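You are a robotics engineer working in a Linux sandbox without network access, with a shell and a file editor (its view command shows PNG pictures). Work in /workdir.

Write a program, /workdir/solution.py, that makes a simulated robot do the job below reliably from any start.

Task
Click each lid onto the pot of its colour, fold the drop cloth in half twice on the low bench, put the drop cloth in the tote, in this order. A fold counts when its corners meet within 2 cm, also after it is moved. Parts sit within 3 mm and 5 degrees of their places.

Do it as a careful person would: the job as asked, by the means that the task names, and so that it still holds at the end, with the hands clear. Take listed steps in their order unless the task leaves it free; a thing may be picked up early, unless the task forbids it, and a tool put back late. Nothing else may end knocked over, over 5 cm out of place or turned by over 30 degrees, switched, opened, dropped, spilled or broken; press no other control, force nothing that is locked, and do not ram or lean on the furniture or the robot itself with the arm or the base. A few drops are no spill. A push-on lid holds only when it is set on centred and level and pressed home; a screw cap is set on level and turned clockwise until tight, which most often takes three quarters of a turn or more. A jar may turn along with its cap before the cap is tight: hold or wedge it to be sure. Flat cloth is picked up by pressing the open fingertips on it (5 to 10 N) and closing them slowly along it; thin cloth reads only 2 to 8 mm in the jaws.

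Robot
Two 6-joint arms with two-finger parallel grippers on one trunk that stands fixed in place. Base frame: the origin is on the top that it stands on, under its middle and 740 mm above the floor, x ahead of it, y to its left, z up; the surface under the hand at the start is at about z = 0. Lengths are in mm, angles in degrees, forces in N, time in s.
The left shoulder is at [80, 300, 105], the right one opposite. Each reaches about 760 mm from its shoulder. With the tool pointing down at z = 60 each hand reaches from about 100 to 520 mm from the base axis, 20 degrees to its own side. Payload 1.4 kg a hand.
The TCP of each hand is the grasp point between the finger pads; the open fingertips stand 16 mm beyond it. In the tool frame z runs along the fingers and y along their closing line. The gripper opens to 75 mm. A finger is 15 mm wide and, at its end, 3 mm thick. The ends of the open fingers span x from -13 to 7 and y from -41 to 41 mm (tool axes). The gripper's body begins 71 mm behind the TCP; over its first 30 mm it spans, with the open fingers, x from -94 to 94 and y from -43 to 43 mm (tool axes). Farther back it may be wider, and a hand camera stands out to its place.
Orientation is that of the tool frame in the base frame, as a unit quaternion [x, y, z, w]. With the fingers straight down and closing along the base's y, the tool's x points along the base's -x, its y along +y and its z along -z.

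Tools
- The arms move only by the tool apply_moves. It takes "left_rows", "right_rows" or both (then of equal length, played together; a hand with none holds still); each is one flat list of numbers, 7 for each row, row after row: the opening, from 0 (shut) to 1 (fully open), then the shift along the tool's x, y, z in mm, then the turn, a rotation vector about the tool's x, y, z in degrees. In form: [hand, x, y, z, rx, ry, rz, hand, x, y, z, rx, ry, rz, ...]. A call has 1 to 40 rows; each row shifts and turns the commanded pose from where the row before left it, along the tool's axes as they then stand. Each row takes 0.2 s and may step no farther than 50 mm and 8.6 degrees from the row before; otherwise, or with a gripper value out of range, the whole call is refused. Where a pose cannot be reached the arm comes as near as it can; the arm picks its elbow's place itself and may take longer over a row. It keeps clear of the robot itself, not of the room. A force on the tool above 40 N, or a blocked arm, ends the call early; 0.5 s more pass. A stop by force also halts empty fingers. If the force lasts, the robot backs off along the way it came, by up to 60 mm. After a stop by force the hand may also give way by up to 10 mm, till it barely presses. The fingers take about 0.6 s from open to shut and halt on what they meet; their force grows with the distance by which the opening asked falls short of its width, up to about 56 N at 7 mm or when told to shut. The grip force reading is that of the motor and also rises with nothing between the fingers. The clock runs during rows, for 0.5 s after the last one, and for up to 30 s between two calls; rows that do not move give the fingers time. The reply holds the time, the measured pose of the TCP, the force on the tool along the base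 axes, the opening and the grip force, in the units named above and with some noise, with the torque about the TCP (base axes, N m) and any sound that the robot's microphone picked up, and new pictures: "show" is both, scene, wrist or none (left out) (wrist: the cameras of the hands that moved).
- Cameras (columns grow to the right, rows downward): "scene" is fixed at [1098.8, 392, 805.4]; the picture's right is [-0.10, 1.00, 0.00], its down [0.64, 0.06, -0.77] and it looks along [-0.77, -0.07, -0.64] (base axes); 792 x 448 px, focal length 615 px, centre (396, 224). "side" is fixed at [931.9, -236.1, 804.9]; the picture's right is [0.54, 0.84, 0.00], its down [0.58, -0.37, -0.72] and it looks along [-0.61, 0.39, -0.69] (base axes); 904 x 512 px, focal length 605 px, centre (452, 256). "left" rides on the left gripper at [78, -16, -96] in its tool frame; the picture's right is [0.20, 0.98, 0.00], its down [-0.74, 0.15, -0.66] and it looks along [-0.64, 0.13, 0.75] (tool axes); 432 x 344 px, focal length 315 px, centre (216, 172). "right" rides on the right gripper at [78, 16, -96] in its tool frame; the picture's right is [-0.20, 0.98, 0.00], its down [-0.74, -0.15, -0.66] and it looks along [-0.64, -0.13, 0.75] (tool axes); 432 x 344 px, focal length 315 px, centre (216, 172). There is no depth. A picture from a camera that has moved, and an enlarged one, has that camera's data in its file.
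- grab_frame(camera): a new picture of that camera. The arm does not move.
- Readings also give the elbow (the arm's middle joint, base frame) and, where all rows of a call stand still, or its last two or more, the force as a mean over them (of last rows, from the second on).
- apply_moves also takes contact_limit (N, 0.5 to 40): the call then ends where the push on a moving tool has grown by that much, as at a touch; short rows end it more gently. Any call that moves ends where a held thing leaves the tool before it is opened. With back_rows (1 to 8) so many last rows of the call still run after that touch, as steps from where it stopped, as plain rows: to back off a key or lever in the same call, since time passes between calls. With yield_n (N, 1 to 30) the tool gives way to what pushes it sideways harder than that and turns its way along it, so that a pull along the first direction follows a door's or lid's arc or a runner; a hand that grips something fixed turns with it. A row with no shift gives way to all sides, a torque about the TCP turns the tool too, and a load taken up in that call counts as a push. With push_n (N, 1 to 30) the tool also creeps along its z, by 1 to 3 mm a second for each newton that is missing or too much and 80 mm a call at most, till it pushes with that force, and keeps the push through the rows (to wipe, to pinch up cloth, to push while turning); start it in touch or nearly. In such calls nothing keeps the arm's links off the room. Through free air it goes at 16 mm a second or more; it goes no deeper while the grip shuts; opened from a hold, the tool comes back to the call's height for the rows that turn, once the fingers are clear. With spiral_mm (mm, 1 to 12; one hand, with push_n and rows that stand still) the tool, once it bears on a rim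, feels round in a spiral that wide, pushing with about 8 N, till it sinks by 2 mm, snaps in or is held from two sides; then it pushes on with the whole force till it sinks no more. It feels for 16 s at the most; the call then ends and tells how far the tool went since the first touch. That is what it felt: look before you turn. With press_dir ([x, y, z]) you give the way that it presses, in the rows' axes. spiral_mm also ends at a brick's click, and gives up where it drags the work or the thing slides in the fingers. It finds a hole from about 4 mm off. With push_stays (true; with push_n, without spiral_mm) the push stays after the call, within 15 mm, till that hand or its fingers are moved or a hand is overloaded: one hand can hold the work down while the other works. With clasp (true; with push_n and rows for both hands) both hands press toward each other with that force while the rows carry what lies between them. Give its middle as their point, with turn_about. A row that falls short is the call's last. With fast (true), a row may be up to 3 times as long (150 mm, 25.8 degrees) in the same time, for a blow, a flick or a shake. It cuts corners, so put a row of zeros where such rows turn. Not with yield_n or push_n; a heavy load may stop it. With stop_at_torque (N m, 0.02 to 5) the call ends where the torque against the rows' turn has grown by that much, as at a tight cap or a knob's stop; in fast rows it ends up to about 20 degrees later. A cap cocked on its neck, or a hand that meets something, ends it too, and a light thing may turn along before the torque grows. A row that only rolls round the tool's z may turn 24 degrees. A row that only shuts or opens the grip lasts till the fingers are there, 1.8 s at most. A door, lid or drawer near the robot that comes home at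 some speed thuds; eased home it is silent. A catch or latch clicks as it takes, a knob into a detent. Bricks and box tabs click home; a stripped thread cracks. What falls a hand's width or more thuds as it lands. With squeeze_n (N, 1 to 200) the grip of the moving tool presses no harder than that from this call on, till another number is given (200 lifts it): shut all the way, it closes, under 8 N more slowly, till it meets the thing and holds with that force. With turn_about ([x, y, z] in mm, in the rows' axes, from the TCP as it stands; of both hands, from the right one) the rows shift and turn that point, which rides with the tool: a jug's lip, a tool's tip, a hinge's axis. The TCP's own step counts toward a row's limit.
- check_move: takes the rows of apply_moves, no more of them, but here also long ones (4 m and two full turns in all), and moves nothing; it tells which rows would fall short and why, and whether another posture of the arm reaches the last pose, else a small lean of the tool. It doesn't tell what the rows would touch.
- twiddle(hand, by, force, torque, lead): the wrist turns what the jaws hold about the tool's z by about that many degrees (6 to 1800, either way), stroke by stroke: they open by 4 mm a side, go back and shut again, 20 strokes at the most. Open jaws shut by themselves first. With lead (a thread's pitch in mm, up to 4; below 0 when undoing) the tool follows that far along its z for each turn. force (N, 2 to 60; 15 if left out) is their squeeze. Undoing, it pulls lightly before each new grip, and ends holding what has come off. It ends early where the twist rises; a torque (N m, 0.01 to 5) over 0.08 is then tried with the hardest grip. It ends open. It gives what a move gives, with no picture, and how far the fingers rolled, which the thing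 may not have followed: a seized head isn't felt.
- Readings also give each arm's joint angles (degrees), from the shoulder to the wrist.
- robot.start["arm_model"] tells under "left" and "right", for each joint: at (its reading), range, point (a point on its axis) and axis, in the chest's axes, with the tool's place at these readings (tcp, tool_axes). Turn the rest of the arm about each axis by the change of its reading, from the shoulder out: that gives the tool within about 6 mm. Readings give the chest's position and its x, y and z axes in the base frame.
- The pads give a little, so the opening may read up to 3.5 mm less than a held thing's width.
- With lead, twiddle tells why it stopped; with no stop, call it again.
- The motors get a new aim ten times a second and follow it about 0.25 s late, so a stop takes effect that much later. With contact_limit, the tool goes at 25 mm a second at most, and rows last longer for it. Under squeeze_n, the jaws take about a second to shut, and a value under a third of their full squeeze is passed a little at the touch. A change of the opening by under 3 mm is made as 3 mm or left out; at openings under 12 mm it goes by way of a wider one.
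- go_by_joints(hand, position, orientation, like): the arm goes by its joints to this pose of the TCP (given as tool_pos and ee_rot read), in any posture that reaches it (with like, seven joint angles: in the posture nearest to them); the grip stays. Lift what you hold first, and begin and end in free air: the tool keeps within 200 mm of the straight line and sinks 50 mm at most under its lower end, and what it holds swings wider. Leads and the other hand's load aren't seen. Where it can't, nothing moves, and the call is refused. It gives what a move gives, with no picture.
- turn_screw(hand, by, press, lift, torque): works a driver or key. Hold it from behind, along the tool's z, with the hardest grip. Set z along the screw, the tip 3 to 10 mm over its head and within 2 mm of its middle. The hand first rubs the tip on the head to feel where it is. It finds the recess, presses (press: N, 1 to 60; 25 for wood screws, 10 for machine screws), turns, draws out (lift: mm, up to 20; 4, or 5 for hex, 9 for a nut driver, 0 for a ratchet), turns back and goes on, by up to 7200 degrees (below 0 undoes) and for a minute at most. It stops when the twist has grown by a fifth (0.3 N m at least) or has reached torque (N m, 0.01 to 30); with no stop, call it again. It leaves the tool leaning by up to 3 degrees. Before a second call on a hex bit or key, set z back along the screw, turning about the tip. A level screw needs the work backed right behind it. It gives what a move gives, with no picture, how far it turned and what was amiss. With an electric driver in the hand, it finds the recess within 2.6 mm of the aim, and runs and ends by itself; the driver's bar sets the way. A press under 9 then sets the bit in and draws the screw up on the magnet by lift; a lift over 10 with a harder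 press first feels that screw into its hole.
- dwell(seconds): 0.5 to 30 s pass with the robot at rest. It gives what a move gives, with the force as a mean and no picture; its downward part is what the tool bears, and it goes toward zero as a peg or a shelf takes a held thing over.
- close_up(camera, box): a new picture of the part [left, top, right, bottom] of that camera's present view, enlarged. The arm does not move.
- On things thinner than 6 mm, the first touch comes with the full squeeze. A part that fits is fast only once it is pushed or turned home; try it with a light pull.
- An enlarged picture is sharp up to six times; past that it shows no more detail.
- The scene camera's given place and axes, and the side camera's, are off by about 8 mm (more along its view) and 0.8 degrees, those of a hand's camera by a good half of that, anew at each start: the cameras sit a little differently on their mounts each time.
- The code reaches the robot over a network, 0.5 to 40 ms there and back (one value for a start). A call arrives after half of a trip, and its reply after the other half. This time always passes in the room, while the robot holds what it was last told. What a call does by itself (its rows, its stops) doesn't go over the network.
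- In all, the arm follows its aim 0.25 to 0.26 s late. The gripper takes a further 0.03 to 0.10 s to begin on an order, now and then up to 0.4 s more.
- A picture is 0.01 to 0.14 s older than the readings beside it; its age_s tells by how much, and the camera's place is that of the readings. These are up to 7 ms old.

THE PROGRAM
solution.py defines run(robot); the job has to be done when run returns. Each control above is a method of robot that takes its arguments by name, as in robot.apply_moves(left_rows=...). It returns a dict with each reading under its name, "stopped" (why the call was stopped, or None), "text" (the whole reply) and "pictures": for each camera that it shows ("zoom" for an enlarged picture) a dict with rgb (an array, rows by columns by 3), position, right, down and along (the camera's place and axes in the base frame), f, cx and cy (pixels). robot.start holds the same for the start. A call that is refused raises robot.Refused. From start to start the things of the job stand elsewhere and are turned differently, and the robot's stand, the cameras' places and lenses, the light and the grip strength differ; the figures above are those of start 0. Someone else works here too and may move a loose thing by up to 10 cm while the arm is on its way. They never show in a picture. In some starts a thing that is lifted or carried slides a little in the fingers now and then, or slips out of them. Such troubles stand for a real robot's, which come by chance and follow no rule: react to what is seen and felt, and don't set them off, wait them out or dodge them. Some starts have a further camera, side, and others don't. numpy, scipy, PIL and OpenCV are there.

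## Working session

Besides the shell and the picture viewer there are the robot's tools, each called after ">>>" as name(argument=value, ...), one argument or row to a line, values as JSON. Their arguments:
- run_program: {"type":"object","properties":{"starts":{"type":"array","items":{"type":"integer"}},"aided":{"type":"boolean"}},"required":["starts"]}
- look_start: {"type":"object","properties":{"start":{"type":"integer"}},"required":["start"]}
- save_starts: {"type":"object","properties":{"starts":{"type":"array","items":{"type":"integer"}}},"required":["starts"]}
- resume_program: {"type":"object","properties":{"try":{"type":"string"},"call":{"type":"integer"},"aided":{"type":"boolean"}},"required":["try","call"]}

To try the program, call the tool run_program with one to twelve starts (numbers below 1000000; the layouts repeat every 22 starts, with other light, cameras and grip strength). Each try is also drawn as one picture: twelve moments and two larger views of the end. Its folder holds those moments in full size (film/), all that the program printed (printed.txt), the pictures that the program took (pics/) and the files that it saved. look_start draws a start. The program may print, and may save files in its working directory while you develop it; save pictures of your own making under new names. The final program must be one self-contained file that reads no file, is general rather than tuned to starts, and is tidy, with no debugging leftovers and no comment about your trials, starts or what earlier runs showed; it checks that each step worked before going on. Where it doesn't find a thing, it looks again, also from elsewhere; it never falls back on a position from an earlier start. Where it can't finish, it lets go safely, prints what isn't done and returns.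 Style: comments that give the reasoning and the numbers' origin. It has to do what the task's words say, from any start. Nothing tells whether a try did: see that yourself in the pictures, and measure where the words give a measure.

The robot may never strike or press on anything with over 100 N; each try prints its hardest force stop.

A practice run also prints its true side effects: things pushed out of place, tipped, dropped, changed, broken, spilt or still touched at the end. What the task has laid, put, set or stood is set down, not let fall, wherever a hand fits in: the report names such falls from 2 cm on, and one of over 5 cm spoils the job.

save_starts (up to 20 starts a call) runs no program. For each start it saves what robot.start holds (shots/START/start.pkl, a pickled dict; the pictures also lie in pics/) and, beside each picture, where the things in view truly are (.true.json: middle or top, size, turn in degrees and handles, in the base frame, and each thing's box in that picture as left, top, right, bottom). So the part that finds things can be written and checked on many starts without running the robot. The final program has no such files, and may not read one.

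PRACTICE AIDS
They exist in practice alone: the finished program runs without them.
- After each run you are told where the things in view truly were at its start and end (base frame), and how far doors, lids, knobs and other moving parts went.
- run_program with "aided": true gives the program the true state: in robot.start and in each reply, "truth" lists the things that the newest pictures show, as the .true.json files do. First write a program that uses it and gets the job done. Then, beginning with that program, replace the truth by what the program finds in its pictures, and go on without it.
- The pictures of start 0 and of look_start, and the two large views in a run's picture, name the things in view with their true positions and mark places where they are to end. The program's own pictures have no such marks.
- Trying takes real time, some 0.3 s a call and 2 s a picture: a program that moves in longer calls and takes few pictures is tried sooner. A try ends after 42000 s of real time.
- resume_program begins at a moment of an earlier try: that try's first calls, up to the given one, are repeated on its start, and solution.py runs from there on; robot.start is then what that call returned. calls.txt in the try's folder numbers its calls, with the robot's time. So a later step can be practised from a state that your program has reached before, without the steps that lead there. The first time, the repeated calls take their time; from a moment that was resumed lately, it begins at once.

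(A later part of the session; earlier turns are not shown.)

```bash
cd /workdir; cat src/f_hands.py; cat src/z_run.py
```

```text
# ----------------------------------------------------------------------------
# Handling cloth: where the fingertips go matters, the hand's attitude less
# ----------------------------------------------------------------------------

def posture(arm, tip, wish, seed, rounds=4):
    """Joint angles near the seed that bring the fingertips there, with the tool's axes as
    near to the wish as the joints' ranges let them be."""
    q = seed.copy()
    low, high = arm.ends(9 * DEG)
    high[2] = 45 * DEG  # bent further, the elbow brings the hand too near the arm's foot
    for _ in range(rounds):
        points, axes, tool = arm.chain(q)
        at = points[6] + tool @ TIP
        excess = np.clip(q, low, high) - q
        # Weights in mm per radian: attitude, joint ends, size of the step.
        slopes = np.vstack([np.cross(axes, at - points[:6]).T, 8 * axes.T,
                            np.diag(40.0 * (excess != 0)), 6 * np.eye(6)])
        misfit = np.r_[tip - at, 8 * to_rotvec(wish @ tool.T), 40 * excess, np.zeros(6)]
        step = np.linalg.lstsq(slopes, misfit, rcond=None)[0]
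        q += step / max(1, np.abs(step).max() / (4 * DEG))
    return q


def through(stops, count):
    """So many points on each leg of the way through these stops."""
    return np.vstack([np.linspace(a, b, count + 1)[1:] for a, b in zip(stops, stops[1:])])


def blend(start, end, shares):
    """Tool axes so far on the way from start to end."""
    return start @ from_rotvec(to_rotvec(start.swapaxes(-1, -2) @ end) * np.clip(shares, 0, 1)[:, None])


def yaw_of(tool):
    """The yaw of tool_axes."""
    return heading(tool[..., 1]) - np.pi / 2


class Layer:
    """Cloth that lies anywhere on the bench up to this height."""

    def __init__(self, height):
        self.height = height

    def distance(self, points):
        return points[..., 2] - self.height


class Drape:
    """Cloth that hangs from a hand."""

    def __init__(self, tip):
        self.tip = tip

    def distance(self, points):
        return post_distance(points, self.tip, 45, self.tip[2] - 20)


class Hands(LidFitter):
    stowed = False  # whether the cloth lies in the tote

    # -- planning -------------------------------------------------------------

    def from_front(self, points):
        """How far these places lie from the bench's front edge, 230 mm beyond the board's middle."""
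        return self.board_pose[0][0] + 230 - points[..., 0]

    def from_tote(self, points):
        return box_distance(points, self.tote.place, heading(self.tote.axes[:, 0]), np.r_[Tote.HALF, 999])

    def room(self, points, overhang=0.0):
        """How far these places lie from all that stands on the bench, and from its front edge."""
        if self.stowed:
            return -self.from_tote(points) - Tote.WALL
        # What stands on the board keeps 15 mm from its edge.
        above, points = points[..., 2] > 25, at_height(points, 0)
        gaps = [self.from_board(points) + 15 * above,
                self.from_tote(points), self.from_front(points) + overhang, points[..., 0] + 60,
                norm(points) - 60]
        gaps += [box_distance(points, at_height(arm.base, 0), 0, [45, 105, 999])
                 for arm in self.arms]
        gaps += [norm(points - at_height(lid.place, 0)) - Lid.RADIUS for lid in self.lids.values()]
        return np.min(gaps, 0)

    def room_for_fingers(self, places, tools, opening):
        return np.minimum(*(self.room(places + side * (opening / 2 + 4) * tools[..., 1])
                            for side in (-1, 1)))

    @staticmethod
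    def bulge(arm, tools, way, opening):
        """How far the hand stands out beyond its fingertips in this direction."""
        spheres = arm.hand_bulk(opening)
        return ((unit(way)[..., None, :] @ tools)[..., 0, :] @ (spheres[:, :3] - TIP).T
                + spheres[:, 3]).max(-1)

    def strain_aloft(self, arm, tips):
        """The cost of holding the fingertips at these places (N, 3) in the air."""
        leans = np.arange(0, 121, 12)
        tools = tool_axes(heading(tips - arm.base)[:, None] + 0 * leans, leans * DEG)
        q = arm.for_tip(tips[:, None], tools)
        cost = shortfall(arm.room_in_joints(q) / DEG, 20, 8) / 2 + leans / 60
        q = q[np.arange(len(q)), cost.argmin(1)]
        return (cost.min(1) + shortfall(self.clearance(arm, q, 0), 45, 15) / 10
                + shortfall(norm((tips - arm.base)[:, :2]), 270, 205) / 20
                + np.where(tips[:, 2] < 95, shortfall(self.from_tote(tips), 60, 25) / 8, 0))

    def strain_at_bench(self, arm, places, yaws, spread=30, both_ways=False, opening=50,
                        fence=None, alone=False):
        """For each place the cost and the tool axes of the easiest way to touch it, facing
        within so many degrees of its yaw (or, both ways, of the opposite one). A fence is the
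        way from there to where the other hand will be."""
        places, yaws = np.atleast_2d(places), np.atleast_1d(yaws)
        single = len(places) == 1
        off, back, lean = grid(np.arange(-spread, spread + 1, 5 if single else 15),
                               np.arange(1 + both_ways), np.arange(-20, 46, 5 if single else 10))
        tools = tool_axes(yaws[:, None] + (off + 180 * back) * DEG, lean * DEG + 0 * yaws[:, None])
        q = np.array([arm.for_tip(places[:, None] + up * UP, tools) for up in (0, 45)])
        cost = shortfall(arm.room_in_joints(q).min(0) / DEG, 14, 4)
        cost += np.abs(lean - 8) / 8 + np.abs(off) / 5 + 4 * back
        cost += shortfall(self.room_for_fingers(places[:, None], tools, opening), 25, 10) / 3
        if fence is not None:
            fence = np.atleast_2d(fence)[:, None]
            cost += shortfall(norm(fence) / 2 - self.bulge(arm, tools, fence, opening), 32, 20) / 2
        rows, best = np.arange(len(places))[:, None], np.argsort(cost)[:, :150 if single else 5]
        q, cost = q[:, rows, best], cost[rows, best]
        cost += shortfall(self.clearance(arm, q[0], opening, touch=30), 25, 4) / 3
        if single and not alone:
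            cost += shortfall(self.gap_between(arm, q).min(0), 35, 8) / 3
        return cost.min(1), tools[rows[:, 0], best[rows[:, 0], cost.argmin(1)]]

    def plan_touch(self, arm, place, yaw, **options):
        cost, tools = self.strain_at_bench(arm, place, yaw, **options)
        if np.isinf(cost[0]):
            raise Trouble(f"the cloth lies out of the {arm.name} hand's reach")
        return tools[0]

    # -- moving ---------------------------------------------------------------

    def tip_path(self, arm, tips, wish=None):
        """A joint path along these fingertip places. The attitude goes over to a new wish,
        and as the hand rises to fingers that point outward, which reach highest."""
        # The wrist cannot hold the hand up right in front of its own foot.
        out = (tips - arm.base) * [1, 1, 0]
        tips = tips + unit(out) * np.maximum(np.minimum(215, 120 + tips[:, 2] / 2) - norm(out), 0)[:, None]
        old, arm.wish = arm.wish, arm.wish if wish is None else wish
        lows = pose_line((UP, old), (UP, arm.wish), len(tips) + 1)[1][1:]
        # Rolled so, the jaws lie flat in the plane of the hanging cloth.
        roll = -70 * DEG * np.sin(arm.hold.yaw) if arm.hold else 0.0
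        highs = tool_axes(heading(tips - arm.base), 70 * DEG + 0 * tips[:, 2]) @ turn(2, roll)
        axes = blend(lows, highs, (tips[:, 2] - 130) / 380)
        path = [arm.q]
        for tip, wanted in zip(tips, blend(arm.pose[1], axes, np.arange(1, len(tips) + 1) / 20)):
            path.append(posture(arm, tip, wanted, path[-1]))
        place, tool = arm.forward(np.array(path[1:]))
        if norm(place + tool @ TIP - tips).max() > 40:
            raise Trouble(f"the {arm.name} arm cannot reach")

    def carry(self, ways, wishes=None, speed=150.0, rest=0, ease=(2, 3)):
        """Moves these arms' fingertips together through their stops."""
        paths = {arm: self.tip_path(arm, through([arm.tip, *stops], max(4, 48 // len(stops))),
                                    (wishes or {}).get(arm)) for arm, stops in ways.items()}
        arm = next(iter(paths))
        note('carry', {a.name: ways[a][-1] for a in ways}, 'gap', self.gap_between(arm, paths[arm], paths.get(self.other(arm))).min(), 'clear', [int(self.clearance(a, paths[a], touch=60).min()) for a in paths])
        if not self.follow(paths, speed, rest, ease):
            raise Trouble(f"the cloth was not carried through: {self.stop}")

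    def look_at(self, arm, target, yaw, cloth, distance=270):
        """A picture of a place from about that far, as steep as can be, facing about this way;
        None if the camera cannot get there."""
        off, lean, far = grid(np.arange(-90, 91, 15), np.arange(-25, 46, 10),
                              np.arange(220, 461, 40))
        tools, mount = tool_axes(yaw + off * DEG, lean * DEG), self.mounts[arm]
        sight = tools @ (mount.ray(mount.size * [0.5, 0.28]) @ mount.tool)
        q = arm.inverse(target - far[:, None] * sight - tools @ mount.mount[0], tools)
        cost = np.abs(off) / 12 + np.abs(far - distance) / 30 + 12 * (1 + sight[:, 2])
        cost += shortfall(arm.room_in_joints(q) / DEG, 12, 4)
        # Pots and tote, 62 mm high, should not stand in the line of sight.
        cost += shortfall(self.room(target + 62 * sight / sight[:, 2:]), 45, -np.inf) / 6

        def go():
            free = np.flatnonzero(self.is_free(arm, q, 20))
            for k in free[np.argsort(cost[free])][:8]:
                path = self.route(arm, q[k])
                if path is not None and self.follow({arm: path}, 260):
                    return self.hand_shot(arm)
            return None

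        return self.among(cloth, go)

    def press_on(self, arm, place, tool, force):
        """From just above: presses the fingertips on the cloth. False if one stands on a thing."""
        self.straight(arm, place + 7 * UP - tool @ TIP, tool, speed=50, rest=1)
        self.settle(arm, place + 6 * UP, 3, 3)
        self.dip(arm, arm.tip[2] - place[2])
        self.bear(arm, -force * UP)
        arm.wish = tool
        note('pressed', arm.tip - place, self.reply[arm.name + '_force'], 'level', np.arcsin(arm.pose[1][2, 1]) / DEG)
        # The joints' friction adds up to 7 N to what the press reads.
        if self.reply[arm.name + "_force"][2] > force + 11:
            self.bear(arm, 0 * UP, 2)
            return False
        return True

    def sweep_finger(self, arm, sweep):
        """Narrows the jaws while the hand moves along, so that one fingertip stays where it is
        and the other goes about this way. The jaws follow only steps of over 3 mm."""
        place, tool = arm.pose
        line = at_height(tool[:, 1], 0) * np.sign(tool[:, 1] @ sweep)
        steps = norm(sweep) * np.r_[np.linspace(0, 1, int(norm(sweep) / 3.4) + 1)[1:], 1, 1]
        aims = self.aims_for(arm, arm.inverse(place + np.outer(steps, line) / 2, tool))
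        self.send({arm: aims}, {arm: (arm.opening - steps) / JAW})

    def shut_on_cloth(self, arm, force, sweep):
        if sweep.any():
            self.sweep_finger(arm, sweep)
        # Under squeeze_n the jaws shut slowly, and then keep squeezing as the cloth gives.
        # Rows that stand quite still would each wait for the fingers.
        stir = np.outer(np.arange(8) % 2, np.eye(6)[5]) * 0.3 * DEG
        if not self.send({arm: arm.aim + stir}, {arm: np.zeros(8)}, squeeze_n=50):
            self.bear(arm, -force * UP)
            self.send({arm: [arm.aim] * 2}, squeeze_n=50)
        self.bear(arm, 0 * UP, 2)
        note('shut', arm.tip, arm.opening, arm.squeeze)
        return arm.opening >= 0.6  # empty jaws read 0, a single layer about 1.5 mm


# ----------------------------------------------------------------------------
# The job
# ----------------------------------------------------------------------------

def put_cloth_away(worker):
    """Gives what could not be done. After a setback the cloth is taken up as it lies."""
    for attempt in itertools.count(1):
        try:
            if not any(arm.hold for arm in worker.arms):
                worker.look_for_tote()
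            return worker.stow(worker.fold_again(worker.fold_once()))
        except SETBACKS as trouble:
            note('TROUBLE', trouble, '' if isinstance(trouble, Trouble) else traceback.format_exc())
            see(worker, 'trouble')
            last = worker.reply["clock"] > PATIENCE or attempt > 60
            with suppress(*SETBACKS):
                worker.regroup(last)
            if last:
                return [f"the cloth is not folded and stowed: {trouble}"]


def do_job(worker):
    """Gives what could not be done."""
    for _ in range(3):
        with suppress(*SETBACKS):
            worker.survey()
            break
    else:
        return ["the whole job, since the cameras do not find the pots"]
    undone = worker.fit_lids()
    save(worker, 'lids')
    return undone + put_cloth_away(worker)


def run(robot):
    undone = do_job(Stower(robot))
    print("Not done: " + "; ".join(undone) if undone else "Done.")
```

```bash
cd /workdir; cat src/j_stow.py; cat src/g_chart.py
```

```text
# ----------------------------------------------------------------------------
# Stowing: only one arm reaches into the tote. Hung from one hand the layers would fan out,
# so the hand drags the cloth over the rim, where friction keeps them together. It leads the
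# cloth by the corner where both folds meet: the rim would part the layers of an open edge.
# ----------------------------------------------------------------------------

# A packet is the frame of the folded cloth's middle. Its leading corner lies at -QUARTER.
QUARTER = np.array([WIDTH / 4, HALF_LONG / 2])
TRAIL = heading(QUARTER)  # dragged, the cloth trails this far off the packet's way ahead
HITCH = 175.0  # and it turns like a trailer of this length
SWING = 72 * DEG  # pulled more sideways than this, it would fold over
# The fingertips' way from the tote's middle: toward its far wall, along it, and up. It enters at
# one end and swings the cloth round toward the other, till its long side lies along the tote's.
# A lower hand would draw the tote along.
WAY_IN = ((-150, -95, 105), (-60, -95, 115), (25, -85, 110))
WAY_ROUND = ((75, -48, 90), (96, 40, 70), (88, 116, 30))


class Stower(Folder):
    def packet_of(self, lower):
        frame, width = self.frame_of(lower)
        return Frames(frame(-QUARTER[0], width / 2), frame.yaw, frame.side)

    @staticmethod
    def packet_corner(packet, side):
        """The leading corner (-1) or the open ones (1)."""
        return Corner(packet(*side * QUARTER), packet.yaw + packet.side * np.pi / 4 + np.pi * (side > 0))

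    def tote_frame(self, side):
        """The tote's middle, with the way ahead to its far long wall."""
        ahead = self.tote.axes[:, 1] * np.sign(self.tote.axes[:, 1] @ (self.tote.place - self.middle))
        return Frames(at_height(self.tote.place, 0), heading(ahead), side)

    # -- lining the cloth up with the tote --------------------------------------

    def find_packet(self, expected):
        """The folded cloth as the fixed cameras show it, about there."""
        self.among(self.drapes(50), lambda: self.park(square_round(expected.origin, 120, 60, 0)))
        charts = [self.chart(shot, expected.origin, 270, 2.5, 2 * LAYER)
                  for shot in self.fixed_shots(box_corners(expected.origin, [250, 250, 5]))]
        ahead, across, turned = grid(*[np.arange(-100, 101, 5)] * 2, np.arange(-69, 70, 3) * DEG)
        packets = Frames(expected(ahead, across), expected.yaw + turned, expected.side)
        pairs = [(QUARTER * (out + at * out[::-1]) - 9 * out, QUARTER * (out + at * out[::-1]) + 9 * out)
                 for out in RING[::12, :2] for at in np.linspace(-0.8, 0.8, 7)]
        fits = outline_fits(charts, packets, pairs)
        best = fits > fits.max() - 1
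        note('packet', fits.max(), best.sum(), packets.origin[best].mean(0), packets.yaw[best].mean() / DEG, 'expected', expected.origin, expected.yaw / DEG)
        if fits.max() < 9:
            return expected
        return Frames(packets.origin[best].mean(0), packets.yaw[best].mean(), expected.side)

    def make_room(self, packet):
        """Slides the cloth to where its leading corner is easy to take, and the others have room
        to swing round the trailer's axle."""
        x, y = grid(*[np.arange(-200, 201, 20)] * 2)
        shifts = np.c_[x, y, 0 * x]
        corners = self.packet_corner(Frames(packet.origin + shifts, packet.yaw + 0 * x, packet.side), -1)
        places = scoop(26).place(corners)
        cost = (self.strain_at_bench(self.stower, places, corners.inward, 20, True, 69, alone=True)[0] / 2
                + shortfall(self.room(places + HITCH * along(corners.inward), 30), 185, 0) / 4
                + norm(shifts) / 40 + 3 * shifts.any(1))
        note('room', cost[len(cost) // 2], cost.min(), shifts[cost.argmin()])
        shift = shifts[cost.argmin()]
        if cost.min() < cost[len(cost) // 2]:
            # Drawn from ahead of its middle, the cloth does not turn.
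            self.set_jaws({self.near: 30})
            if self.slide(self.near, packet.origin + 3 * LAYER * UP + 30 * unit(shift), shift, 10,
                          cloth=self.drapes(35)):
                see(self, 'shoved')
                return self.find_packet(Frames(packet.origin + shift, packet.yaw, packet.side))
        return packet

    def way_to_tote(self, tip, tail, tote):
        """The hand's stops, round the cloth till that trails behind it, and on over the rim."""
        stops = [at_height(tip, 15)]
        for goal in WAY_IN:
            while tote.measure(stops[-1])[0] < goal[0] - 25 and len(stops) < 30:
                pull = heading(stops[-1] - tail)
                tip = stops[-1] + 50 * along(pull + np.clip(wrap(heading(tote(*goal) - stops[-1]) - pull), -SWING, SWING))
                tail = tip + HITCH * unit(at_height(tail - tip, 0))
                stops.append(at_height(tip, np.clip(150 - self.from_tote(tip), 28, goal[2])))
        return stops

    # -- over the rim -----------------------------------------------------------

    def drag(self, arm, stops, tail):
        """Leads the cloth through these stops. The hand turns along with the cloth, whose tail
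        is at first in this place. Gives where it is then."""
        tip, postures = arm.tip, [arm.q]
        for stop in stops:
            for tip in np.linspace(tip, stop, 10):
                tail = tip + HITCH * unit(at_height(tail - tip, 0))
            postures.append(self.upright(arm, stop, heading(tail - tip) + arm.hold.yaw, postures[-1]))
        note('clear', self.clearance(arm, through(postures, 12), touch=30).min())
        if not self.follow({arm: through(postures, 12)}, 90, rest=1):
            raise Trouble(f"the cloth was not carried through: {self.stop}")
        see(self, 'stow')
        return tail

    def cloth_on_rim(self):
        """How long a part of the tote's rim shows its colour to no fixed camera."""
        tote, middle = self.tote, Tote.HALF - Tote.WALL / 2
        turning = np.array([(1, 1), (-1, 1), (-1, -1), (1, -1), (1, 1)]) * middle
        rim = tote.place + np.c_[through(turning, 25), np.full(100, Tote.HEIGHT)] @ tote.axes.T
        seen, blue = np.zeros((2, 100), bool)
        for shot in self.fixed_shots(box_corners(tote.place + 30 * UP, [220, 200, 30])):
            keep(self, shot, 'rim')
            near = rim[:, None] + np.vstack([4 * RING[::12], 9 * RING[::12], -8 * UP])
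            seen |= shot.sees(rim)
            blue |= shot.sees(rim) & (shot.sample(shot.scores["blue"], near).max(1) > 0.4)
        note('rim', seen.sum(), np.flatnonzero(seen & ~blue))
        return (seen & ~blue).mean() * 4 * middle.sum()

    def stow(self, lower):
        """Puts the folded cloth in the tote, and sees that its corners still meet. Gives what is amiss."""
        self.look_for_tote()
        arm, packet = self.stower, self.make_room(self.find_packet(self.packet_of(lower)))
        corner, tote = self.packet_corner(packet, -1), self.tote_frame(packet.side)
        # The hand faces away from its base when it is over the tote.
        back = along(corner.inward) @ (tote(*WAY_IN[0]) - arm.base) < 0
        corner = self.take_stack(arm, corner, scoop(26, np.pi * back), layered=True, spread=20)
        see(self, 'scooped')
        tail = arm.tip + HITCH * along(corner.inward)
        stops = self.way_to_tote(arm.tip, tail, tote)
        note('way', np.array(stops).round().tolist())
        tail = self.drag(arm, stops, tail)
        self.find_tote(self.tote.place)
        tote = self.tote_frame(packet.side)
        tail = self.drag(arm, [tote(*stop) for stop in WAY_ROUND], tail)
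        # Raising the hand draws the cloth's tail in.
        for up in (130, 170):
            if self.cloth_on_rim() <= 25:
                break
            self.drag(arm, [at_height(arm.tip, up), arm.tip], tail)
        yaw = heading(tail - arm.tip) - packet.side * TRAIL
        packet = Frames(at_height(arm.tip + 125 * unit(tail - arm.tip), 0), yaw, packet.side)
        self.lift_off([arm])
        self.stowed = True
        self.carry({arm: [at_height(arm.tip - 30 * unit(at_height(arm.tip - arm.base, 0)), 130)]})
        save(self, 'in', packet=packet)
        self.look_for_tote()
        see(self, 'stowed')
        gap = self.check_stack(arm, self.packet_corner(packet, 1), 4, GAP_ALLOWED).gap
        self.look_for_tote()
        see(self, 'end')
        if self.cloth_on_rim() > 25:
            self.begin_anew("the cloth hangs over the tote's rim")
            return ["the cloth hangs over the tote's rim"]
        return [] if gap <= GAP_ALLOWED else ["the cloth's corners are not seen to meet"]


# ----------------------------------------------------------------------------
# Seeing the cloth on the bench
# ----------------------------------------------------------------------------

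HEM = 9.0  # a dark stitch line runs this far inside each edge


class Corner:
    """A corner of the cloth's outline; inward is the heading of its bisector. So much of each
    edge as blunt tells is missing next to the apex, where the tip is tucked under."""

    def __init__(self, place, inward, blunt=0.0):
        self.place, self.inward, self.blunt = at_height(place, 1.0), inward, blunt
        self.angle = 90 * DEG
        self.straight = 0.0  # the share of the worse edge that lies on a line
        self.hems = np.zeros(2)  # how dark the stitch lines are, right and left
        self.top = None  # in a stack, the way from the apex to the top layer's

    def edge(self, side):
        """The way along the right (-1) or left (1) edge, and the way out over it."""
        way = self.inward + side * self.angle / 2
        return along(way), along(way + side * np.pi / 2)

    @property
    def gap(self):
        return np.inf if self.top is None else norm(self.top)

    @property
    def square(self):
        return abs(self.angle - 90 * DEG) < 14 * DEG and self.straight > 0.6

    @property
    def hemmed(self):
        """Only a true corner that lies about flat shows the stitch line along both edges."""
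        return self.hems.min() > 0.013

    @property
    def flat(self):
        return self.hemmed and 55 < self.angle / DEG < 117 and self.straight > 0.25

    @property
    def likely(self):
        """Worth a closer look; from afar the stitches are faint."""
        return self.flat or self.square and (self.hems.min() > 0.005 or self.hems.max() > 0.02)

    def __repr__(self):
        return '%s(%s in %.0f angle %.0f straight %.2f hems %s)' % ('Blunt' if self.blunt else 'Corner', self.place[:2], self.inward / DEG, self.angle / DEG, self.straight, self.hems * 100)


class Chart:
    """A square of the bench as seen from above, drawn from one picture."""

    def __init__(self, shot, centre, half, room, step=1.0, z=1.0, on_blue=False):
        self.shot, self.step = shot, step
        count = len(np.arange(-half, half + 1, step))
        self.places = square_round(centre, half, step, z).reshape(count, count, 3)
        # Things up to the pots' and the tote's height may stand in the line of sight.
        way = shot.place - self.places
        self.seen = shot.sees(self.places)
        for up in (0, 30, 62):
            self.seen &= room(self.places + way * up / way[..., 2:]) > 4
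        blur = max(0.6, 0.5 * step / shot.mm_per_pixel(centre))
        rgb = cv2.GaussianBlur(shot.rgb.astype(np.float32), (0, 0), blur)
        red, self.light, blue = (np.log(shot.sample(rgb[..., c], self.places) + 6) for c in range(3))
        # Cloth that faces up is about 0.25 paler than the wood. The weight of red is the one
        # at which the warm sun and its shadows cancel.
        self.pale = blue - 0.75 * red
        self.pale -= self.level_of_wood()
        if on_blue:
            self.pale = 0.25 * (1 - shot.sample(shot.scores["blue"], self.places))
        self.cloth = np.clip((self.pale - 0.05) / 0.12, 0, 1) * self.seen

    def level_of_wood(self):
        """A plane through the commonest low values; sheen and lens shade tilt it."""
        if self.seen.sum() < 200:
            return 0.0
        offsets = (self.places - self.places.mean((0, 1)))[..., :2] / 100
        terms = np.dstack([offsets, np.ones(self.seen.shape)])
        level = np.percentile(self.pale[self.seen], 30)
        for _ in range(5):
            wood = self.seen & (np.abs(self.pale - level) < 0.08)
            a = terms[wood]
            level = terms @ np.linalg.solve(a.T @ a + np.diag([0.03, 0.03, 1e-6]) * (len(a) + 1),
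                                            a.T @ self.pale[wood])
        return level

    def at(self, image, points):
        index = (np.asarray(points) - self.places[0, 0]) / self.step
        return map_coordinates(image, [index[..., 0], index[..., 1]], float, order=1)

    def corner_fits(self, places, headings, lengths):
        """How well right angles at these places, facing these ways, part cloth from wood. An
        edge counts as far as both its sides are in view; 12 mm of it give a fit of 0.7."""
        fits = []
        for way in headings:
            sides = []
            for side in (-1, 1):
                ahead, out = Corner(UP, way).edge(side)
                edge = places[:, None] + lengths[:, None] * ahead
                inner, outer = edge - 3.5 * out, edge + 4 * out
                seen = self.at(self.seen, inner) * self.at(self.seen, outer)
                steps = (self.at(self.cloth, inner) - self.at(self.cloth, outer)) * seen
                beyond = places[:, None] + np.arange(-9, 4, 4)[:, None] * ahead + 4 * out
                sides.append(steps.sum(1) / (seen.sum(1) + 1.2) - 0.3 * self.at(self.cloth, beyond).mean(1))
            fits.append(np.minimum(*sides))
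        return np.array(fits)

    def stack(self, expected, reach):
        """The outline's corner where several layers lie on each other, or None."""
        places = square_round(expected.place, reach, max(1.5, reach / 35), 1.0)
        headings = expected.inward + np.arange(-21, 22, 3) * DEG
        fits = self.corner_fits(places, headings, np.arange(7, 56, 4))
        way, k = np.nonzero(fits > fits.max() - 0.06)
        close = norm(places[k] - places[fits.max(0).argmax()]) < 12
        corner = Corner(places[k[close]].mean(0), headings[way[close]].mean())
        corner.hems = np.array([self.stitches(corner, side) for side in (-1, 1)])
        note('stack', fits.max(), corner, 'expected', expected.place)
        return corner if fits.max() > 0.5 else None

    def top_corner(self, outline):
        """The way from a stack's apex to its top layer's corner, or None if that is turned over
        or far off. Of all the dark lines there, its two stitch lines are the innermost."""
        steps = np.arange(0, 95, 0.5)
        right, left = (Corner(UP, outline.inward).edge(side)[0] for side in (-1, 1))
        apart = max(2.0, 2.2 * self.shot.mm_per_pixel(outline.place))
        fits = []
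        for ahead, across in ((right, left), (left, right)):
            points = outline.place + steps[:, None, None] * ahead + steps[:, None] * across
            middle, *sides = (self.at(self.light, points + k * apart * across) for k in (0, -1, 1))
            dark = np.clip((np.minimum(*sides) - middle) / 0.03 - 0.3, 0, 1) * self.at(self.seen, points)
            # How well a wavy line runs on from each place, over the next 20 mm or so.
            fit = np.zeros_like(dark)
            for k in range(len(steps) - 2, -1, -1):
                fit[k] = 0.975 * maximum_filter1d(fit[k + 1], 1 + k % 2 * 2) + 0.025 * dark[k]
            fits.append(fit)
        fit = np.minimum(fits[0], fits[1].T)
        peaks = (fit >= cv2.dilate(fit, np.ones((13, 13)))) & (fit > 0.46)
        note('top fit', fit.max(), fit[peaks] * 100)
        if not peaks.any():
            return None
        return (steps[max(np.argwhere(peaks), key=sum)] - HEM) @ [right, left]

    def best_fits(self, apexes, headings, blunt):
        """The four best corners with their apex in this mask."""
        every = max(1, round((2 + blunt / 20) / self.step))
        places = self.places[::every, ::every][apexes[::every, ::every]]
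        fits = self.corner_fits(places, headings, blunt + np.arange(7, 40, 4))
        found = []
        while fits.size and fits.max() > 0.45 and len(found) < 4:
            way, k = np.unravel_index(fits.argmax(), fits.shape)
            found.append(self.refine(Corner(places[k], headings[way], blunt)))
            fits[:, norm(places - places[k]) < 22] = 0
        return found

    def corners(self, near, reach, inward, spread):
        """The corners within reach of a place that face about this way, the best first."""
        cloth = (self.cloth > 0.5).astype(np.uint8)
        rim = cv2.morphologyEx(cloth, cv2.MORPH_GRADIENT, np.ones((5, 5), np.uint8)) > 0
        outside = np.minimum(cv2.distanceTransform(1 - cloth, cv2.DIST_L2, 3), 99) * self.step
        within = self.seen & (norm((self.places - near)[..., :2]) < reach)
        headings = inward + np.arange(-spread, spread + DEG, 8 * DEG)
        found = self.best_fits(within & rim, headings, 0)
        for corner in self.best_fits(within & (outside > 4) & (outside < 24), headings, 22):
            corner.place += (self.at(outside, corner.place[None]) - 3) * along(corner.inward)
            if corner.flat and corner.square and all(norm(corner.place - other.place) > 25
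                                                     for other in found if other.flat):
                found.append(corner)
        return sorted(found, key=lambda c: (c.flat, c.square), reverse=True)

    def refine(self, corner):
        """Lays the corner's two edges on the steepest steps from cloth to wood."""
        lengths = corner.blunt + np.arange(5, 46, 1.5)
        for reach in (6, 3):
            steps = np.arange(-reach - 2, reach + 2.1, 0.5)
            lines, shares = [], []
            for side in (-1, 1):
                ahead, out = corner.edge(side)
                points = corner.place + lengths[:, None, None] * ahead + steps[:, None] * out
                pale = self.at(self.pale, points)
                drop = pale[:, :-6] - pale[:, 6:]
                found = steps[3:-3][drop.argmax(1)]
                seen = self.at(self.seen, points).min(1) > 0.9
                sharp = seen & (drop.max(1) > 0.06)
                weights, line = sharp.astype(float), np.zeros(2)
                terms = np.c_[np.ones(len(lengths)), lengths / 25]
                for _ in range(4):
                    weighted = terms.T * weights
                    line = np.linalg.solve(weighted @ terms + 0.02 * np.eye(2), weighted @ found)
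                    weights = sharp / (1 + (found - terms @ line) ** 2)
                shares.append((weights > 0.35).sum() / max(seen.sum(), 14))
                lines.append((corner.place + line[0] * out, unit(ahead + line[1] / 25 * out)))
            (a, right), (b, left) = lines
            shift = np.linalg.solve(np.c_[right[:2], -left[:2]], (b - a)[:2])[0]
            corner.place, corner.inward = a + shift * right, heading(right + left)
            corner.angle, corner.straight = np.arccos(right @ left), min(shares)
        corner.hems = np.array([self.stitches(corner, side) for side in (-1, 1)])
        return corner

    def stitches(self, corner, side):
        """How much darker than its two sides the best wavy line just inside an edge is."""
        ahead, out = corner.edge(side)
        points = (corner.place + (0.7 * corner.blunt + np.arange(13, 47, 1.5))[:, None, None] * ahead
                  - (HEM + np.arange(-5, 6.1, 0.5))[:, None] * out)
        apart = max(2.0, 2.2 * self.shot.mm_per_pixel(corner.place)) * out
        middle, *sides = (self.at(self.light, points + k * apart) for k in (0, -1, 1))
        seen = self.at(self.seen, points).min(1) > 0.9
        # Clipped, so that a short, dark crease does not pass for a line.
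        sums = np.zeros(points.shape[1])
        for darkness in np.clip(np.minimum(*sides) - middle, -0.02, 0.03)[seen]:
            sums = darkness + maximum_filter1d(sums, 3)
        return sums.max() / max(seen.sum(), 12)

    def disc(self, radius):
        return cv2.getStructuringElement(cv2.MORPH_ELLIPSE, (2 * round(radius / self.step) + 1,) * 2)

    def silhouette(self):
        """Where crumpled cloth hides the wood, and where that can be told. Its shaded sides
        are not pale, but sharp edges enclose them. The wood's grain runs along y."""
        smooth = cv2.GaussianBlur(self.pale, (0, 0), 1.5 / self.step)
        slope_x, slope_y = np.gradient(smooth, self.step)
        slope = np.hypot(0.5 * slope_x, slope_y)
        sure = cv2.erode(self.seen.astype(np.uint8), self.disc(5)) > 0
        grain = np.median(slope[sure]) if sure.any() else 0
        mask = sure & ((slope > max(0.012, 5 * grain)) | (smooth > 0.13))
        mask = cv2.morphologyEx(mask.astype(np.uint8), cv2.MORPH_CLOSE, self.disc(6))
        mask = cv2.erode(binary_fill_holes(mask).astype(np.uint8), self.disc(2))
        return cv2.morphologyEx(mask, cv2.MORPH_OPEN, self.disc(4)), sure


def cloth_places(charts):
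    """The largest patch that most of these charts show as cloth. What stands high above the
    bench falls on other places in each view, and is voted out."""
    masks, sure = np.array([chart.silhouette() for chart in charts]).swapaxes(0, 1)
    cloth = (masks & sure).sum(0) > 0.6 * sure.sum(0)
    labels = cv2.connectedComponents(cv2.dilate(cloth.astype(np.uint8), charts[0].disc(8)))[1]
    largest = np.bincount(labels[cloth], minlength=1).argmax()
    return charts[0].places[cloth & (labels == largest)]
```

```bash
cd /workdir; for d in runs/103_*; do echo $d; grep -n -A14 " room " $d/notes.txt | grep -E "room|stack|TROUBLE|shut" | cut -c1-170 | head -12; done; cat dev/low.py | head -50; cat exp/util.py
```

```text
runs/103_start0
runs/103_start1
runs/103_start14
556:803: room 1.12 1.12 [0 0 0]
557-806: stack 0.87 Corner([466.6  93.4] in -104 angle 90 straight 0.00 hems [-0.4  1.2]) expected [463.9  97.8   1. ]
560-812: shut [459.3  68.8  -8. ] 3.30 58.00
561-813:   # shut left tip [25.6 -1.3 -8.9] o 3.30 {}
565-817: stack 0.07 Corner([460.6  73.8] in -101 angle 90 straight 0.00 hems [-0.  0.]) expected [466.6  93.4   1. ]
runs/103_start15
runs/103_start16
runs/103_start17
runs/103_start20
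runs/103_start21
runs/103_start3
runs/103_start6
692:984: room inf 7.05 [-40  60   0]
698-999: stack 0.79 Corner([465.2  30.9] in -147 angle 90 straight 0.00 hems [-1.1  0. ]) expected [449.2  19.2   1. ]
701-1006: shut [440.8  17.3  -0. ] 2.80 45.30
702-1007:   # shut left tip [27.8 -1.6 -0.8] o 2.80 {}
runs/103_start8
runs/103_start9
"""low.py cols W run... : for each laying, the last creep view of each hand that missed"""
from kept import *
import re
cols=int(sys.argv[1]);W=int(sys.argv[2]);ims=[]
for pat in sys.argv[3:]:
    S={s.call:s for s in shots(pat) if s.hand and s.name.split(':')[0]==pat.replace('_start','/')}
    groups=[];
    for l in open('/workdir/runs/%s/notes.txt'%pat):
        if '## half' in l: groups.append({})
        m=re.match(r'(\d+): lower (\w+) \[([^]]*)\] (.*)',l)
        if m:
            h=re.search(r'hems \[([^]]*)\]',m[4]);ok=h and min(map(float,h[1].split()))>1.3
            groups[-1].setdefault(m[2],[]).append((int(m[1]),ok,h[1] if h else '-'))
    for g in groups:
        for arm,v in g.items():
            if any(x[1] for x in v): continue
            s=S[v[min(1,len(v)-1)][0]];im=s.rgb.copy()
            for k,u in enumerate(s.pixel(s.corners)):
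                if np.abs(u).max()<3000: cv2.circle(im,tuple(int(x) for x in u),3,(255,0,0),-1)
            ims.append(label(cv2.resize(im[:260],(W,int(W*.6)),interpolation=cv2.INTER_AREA),s.name[4:]+arm[0]+' '+'|'.join(x[2] for x in v).replace('  ',' ')))
print(len(ims));sheet(ims,cols,'/workdir/view/a.png')
CLOSE=[True]
def V(*a): return np.array(a,float)
def truth_corners(m): return np.array([t for t in m.robot.truth if t['name']=='drop cloth'][0]['own_corners'])
def see(m,text,arm=None,corner=None,shoot=True):
    if arm:
        if not (m.robot.truth and CLOSE[0]): return
        if shoot: keep(m,m.hand_shot(arm),text)
        c=truth_corners(m);R=turn(2,corner.inward);ks=np.flatnonzero(norm(c-corner.place)<70)
        return note('  #',text,arm.name,'tip',(arm.tip-corner.place)@R,'o',arm.opening,{int(k):((c[k]-corner.place)@R).round().astype(int).tolist() for k in ks})
    if not m.robot.truth: return note('##',text,'t=%.0f'%m.reply['clock'])
    t=[]
    for s in m.fixed_shots():
        keep(m,s,text);t=[t for t in m.robot.truth if t['name']=='drop cloth'] or t
    if not t: note('##',text,'not in view');return
    c=np.array(t[0]['own_corners'])
    note('##',text,'t=%.0f'%m.reply['clock'],c.astype(int).tolist(),'sides',norm(c-np.roll(c,-1,0)).astype(int),[(a.name[0],int(norm(c-a.tip).argmin()),int(norm(c-a.tip).min()),a.opening,'F' if a.hold.fit else 'N' if a.hold.neat else 'r') for a in m.arms if a.hold])
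```

```bash
cd /workdir; sed -n 556,580p runs/103_start14/notes.txt | cut -c1-190; echo; grep -h " stack 0\.[234]" runs/103_*/notes.txt | wc -l; for d in runs/103_*; do grep -A1 -H " stack 0\.[234]" $d/notes.txt | grep -v "^--" | paste - - | grep -v "lower" | cut -c6-150; done
```

```text
803: room 1.12 1.12 [0 0 0]
806: stack 0.87 Corner([466.6  93.4] in -104 angle 90 straight 0.00 hems [-0.4  1.2]) expected [463.9  97.8   1. ]
806: pinch left Corner([466.6  93.4] in -104 angle 90 straight 0.00 hems [-0.4  1.2]) yaw -105.30 lean 10.00
810: pressed [ -2.2   1.2 -10.6] [-0.2, 1.4, 2.9] level -1.96
812: shut [459.3  68.8  -8. ] 3.30 58.00
813:   # shut left tip [25.6 -1.3 -8.9] o 3.30 {}
813: carry {'left': array([448.5,  25.1,  22.1])} gap 245.48 clear [19]
815: behind 315.05945 of 3816
815: carry {'left': array([459.2,  68.5,  19. ])} gap 247.65 clear [43]
817: stack 0.07 Corner([460.6  73.8] in -101 angle 90 straight 0.00 hems [-0.  0.]) expected [466.6  93.4   1. ]
817:   # near left tip [25.2 -0.6 14.3] o 3.30 {}
817: carry {'left': array([459.2,  68.5,  10. ])} gap 294.15 clear [34]
821: placed left [ 1.2 -1.5  2.5] yaw off 0.30 inset [26.  -1.2  0. ] lower Corner([466.6  93.4] in -104 angle 90 straight 0.00 hems [-0.4  1.2]) clear 33.36
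822:   # placed left tip [27.2  0.2  9.3] o 3.30 {}
824: ## placed t=1519 [[362, -162, 1], [336, -143, 4], [349, -160, 2], [354, -142, 5]] sides [32 21 18 21] [('l', 3, 234, 3.3, 'r')]
824:   ## L2 L3 L4 [[21, -5, 4], [9, 9, 1], [31, 10, 3]] MAX 32 top 51.00 tip [-198.  106.  176.] outline [[0, -244, 3], [146, -235, 26], [182, -19, 12], [9, 9, 1]]
825: carry {'left': array([460. ,  68.4,  45. ])} gap 290.94 clear [32]
829: stack 0.39 Corner([500.3  54.6] in -100 angle 90 straight 0.00 hems [-1.3  0.6]) expected [466.6  93.4   1. ]
832: stack 0.39 Corner([469.1 100.9] in -96 angle 90 straight 0.00 hems [-1.2  1.2]) expected [466.6  93.4   1. ]
835: stack 0.37 Corner([489.   55.2] in -86 angle 90 straight 0.00 hems [-0.9  0.9]) expected [466.6  93.4   1. ]
838: stack 0.44 Corner([467.2 100.6] in -94 angle 90 straight 0.00 hems [-1.1  1.2]) expected [466.6  93.4   1. ]
841: stack 0.41 Corner([467.4  96.2] in -106 angle 90 straight 0.00 hems [-0.9  0.7]) expected [466.6  93.4   1. ]
844: stack 0.50 Corner([504.8  47.3] in -106 angle 90 straight 0.00 hems [-0.4  0. ]) expected [466.6  93.4   1. ]
847: stack 0.42 Corner([487.   55.3] in -85 angle 90 straight 0.00 hems [-0.9  1.3]) expected [466.6  93.4   1. ]
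850: stack 0.43 Corner([508.3  46.1] in -110 angle 90 straight 0.00 hems [-0.3  0.2]) expected [466.6  93.4   1. ]

109
103_start1/notes.txt:744: stack 0.48 Corner([ 512.8 -263.5] in 123 angle 90 straight 0.00 hems [ 0.2 -0.4]) expected [ 500.8 -298.5    1. ]	runs/
103_start1/notes.txt:750: stack 0.43 Corner([ 508.8 -264.1] in 121 angle 90 straight 0.00 hems [ 0.4 -0.4]) expected [ 500.8 -298.5    1. ]	runs/
103_start1/notes.txt:756: stack 0.43 Corner([ 510.1 -263. ] in 122 angle 90 straight 0.00 hems [ 0.  -0.4]) expected [ 500.8 -298.5    1. ]	runs/
103_start1/notes.txt:762: stack 0.44 Corner([ 510.1 -263.1] in 122 angle 90 straight 0.00 hems [ 0.1 -0.4]) expected [ 500.8 -298.5    1. ]	runs/
103_start1/notes.txt:768: stack 0.45 Corner([ 510.5 -263.5] in 123 angle 90 straight 0.00 hems [ 0.2 -0.4]) expected [ 500.8 -298.5    1. ]	runs/
103_start1/notes.txt-771: TROUBLE a corner of the cloth is not to be had 	runs/103_start1/notes.txt:967: stack 0.35 Corner([297.5  -4.7] in -8 an
103_start14/notes.txt:765: stack 0.36 Corner([540.  -59.3] in 159 angle 90 straight 0.00 hems [0.1 3. ]) expected [545.  -64.6   1. ]	runs/103_st
103_start14/notes.txt:829: stack 0.39 Corner([500.3  54.6] in -100 angle 90 straight 0.00 hems [-1.3  0.6]) expected [466.6  93.4   1. ]	runs/103
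103_start14/notes.txt:835: stack 0.37 Corner([489.   55.2] in -86 angle 90 straight 0.00 hems [-0.9  0.9]) expected [466.6  93.4   1. ]	runs/103_
103_start14/notes.txt:841: stack 0.41 Corner([467.4  96.2] in -106 angle 90 straight 0.00 hems [-0.9  0.7]) expected [466.6  93.4   1. ]	runs/103
103_start14/notes.txt:847: stack 0.42 Corner([487.   55.3] in -85 angle 90 straight 0.00 hems [-0.9  1.3]) expected [466.6  93.4   1. ]	runs/103_
103_start14/notes.txt-850: TROUBLE a corner of the cloth is not to be had 	
103_start3/notes.txt:228: stack 0.34 Corner([267.3 137.1] in -11 angle 90 straight 0.00 hems [0.8 3. ]) expected [264.3 131.9   1. ]	runs/103_sta
103_start3/notes.txt:471: stack 0.47 Corner([375.3 427.4] in -75 angle 90 straight 0.00 hems [3.  2.5]) expected [375.5 417.    1. ]	runs/103_sta
103_start3/notes.txt:606: stack 0.26 Corner([422.6 -22.7] in 134 angle 90 straight 0.00 hems [0.7 0.1]) expected [462.2  -8.2   1. ]	runs/103_sta
103_start6/notes.txt:937: stack 0.45 Corner([ 546.6 -127.3] in 121 angle 90 straight 0.00 hems [0.1 2.5]) expected [ 526.5 -169.3    1. ]	runs/10
103_start6/notes.txt-940: ## creep t=1697 [[305, -115, 97], [258, -196, 4], [256, -198, 6], [272, -108, 113]] sides [131   3 140  37] [('l', 0, 1
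103_start6/notes.txt-943: stack 0.92 Corner([ 258.1 -205.1] in 49 angle 90 straight 0.00 hems [3. 3.]) expected [ 281.8 -195.2    1. ]	runs/103_s
103_start6/notes.txt-1034: top fit 0.98 [66.8 66.8 76.6 76.6 77.7 77.7 76.6 76.6 97.7]	
```

```bash
cd /workdir/dev; python3 hv.py 3 430 103_start1:744-750 103_start14:829-835; cd ..; sh dev/f.sh 103_start1 735 752 170
```

```text
6
738: pressed [-0.5 1.1 -2.8] [-0.3,2.5,8.0] level 1.93
740: shut [293.7 -80.5 -0.7] 2.10 52.80
741: # shut left tip [15.6 -0.8 -1.6] o 2.10 {3: [16,3,12]}
744: stack 0.48 ([ 512.8 -263.5] in 123 hems [ 0.2 -0.4]) expected [ 500.8 -298.5 1. ]
747: stack 0.41 ([ 581. -216.] in 107 hems [-0.6 0. ]) expected [ 500.8 -298.5 1. ]
750: stack 0.43 ([ 508.8 -264.1] in 121 hems [ 0.4 -0.4]) expected [ 500.8 -298.5 1. ]
```

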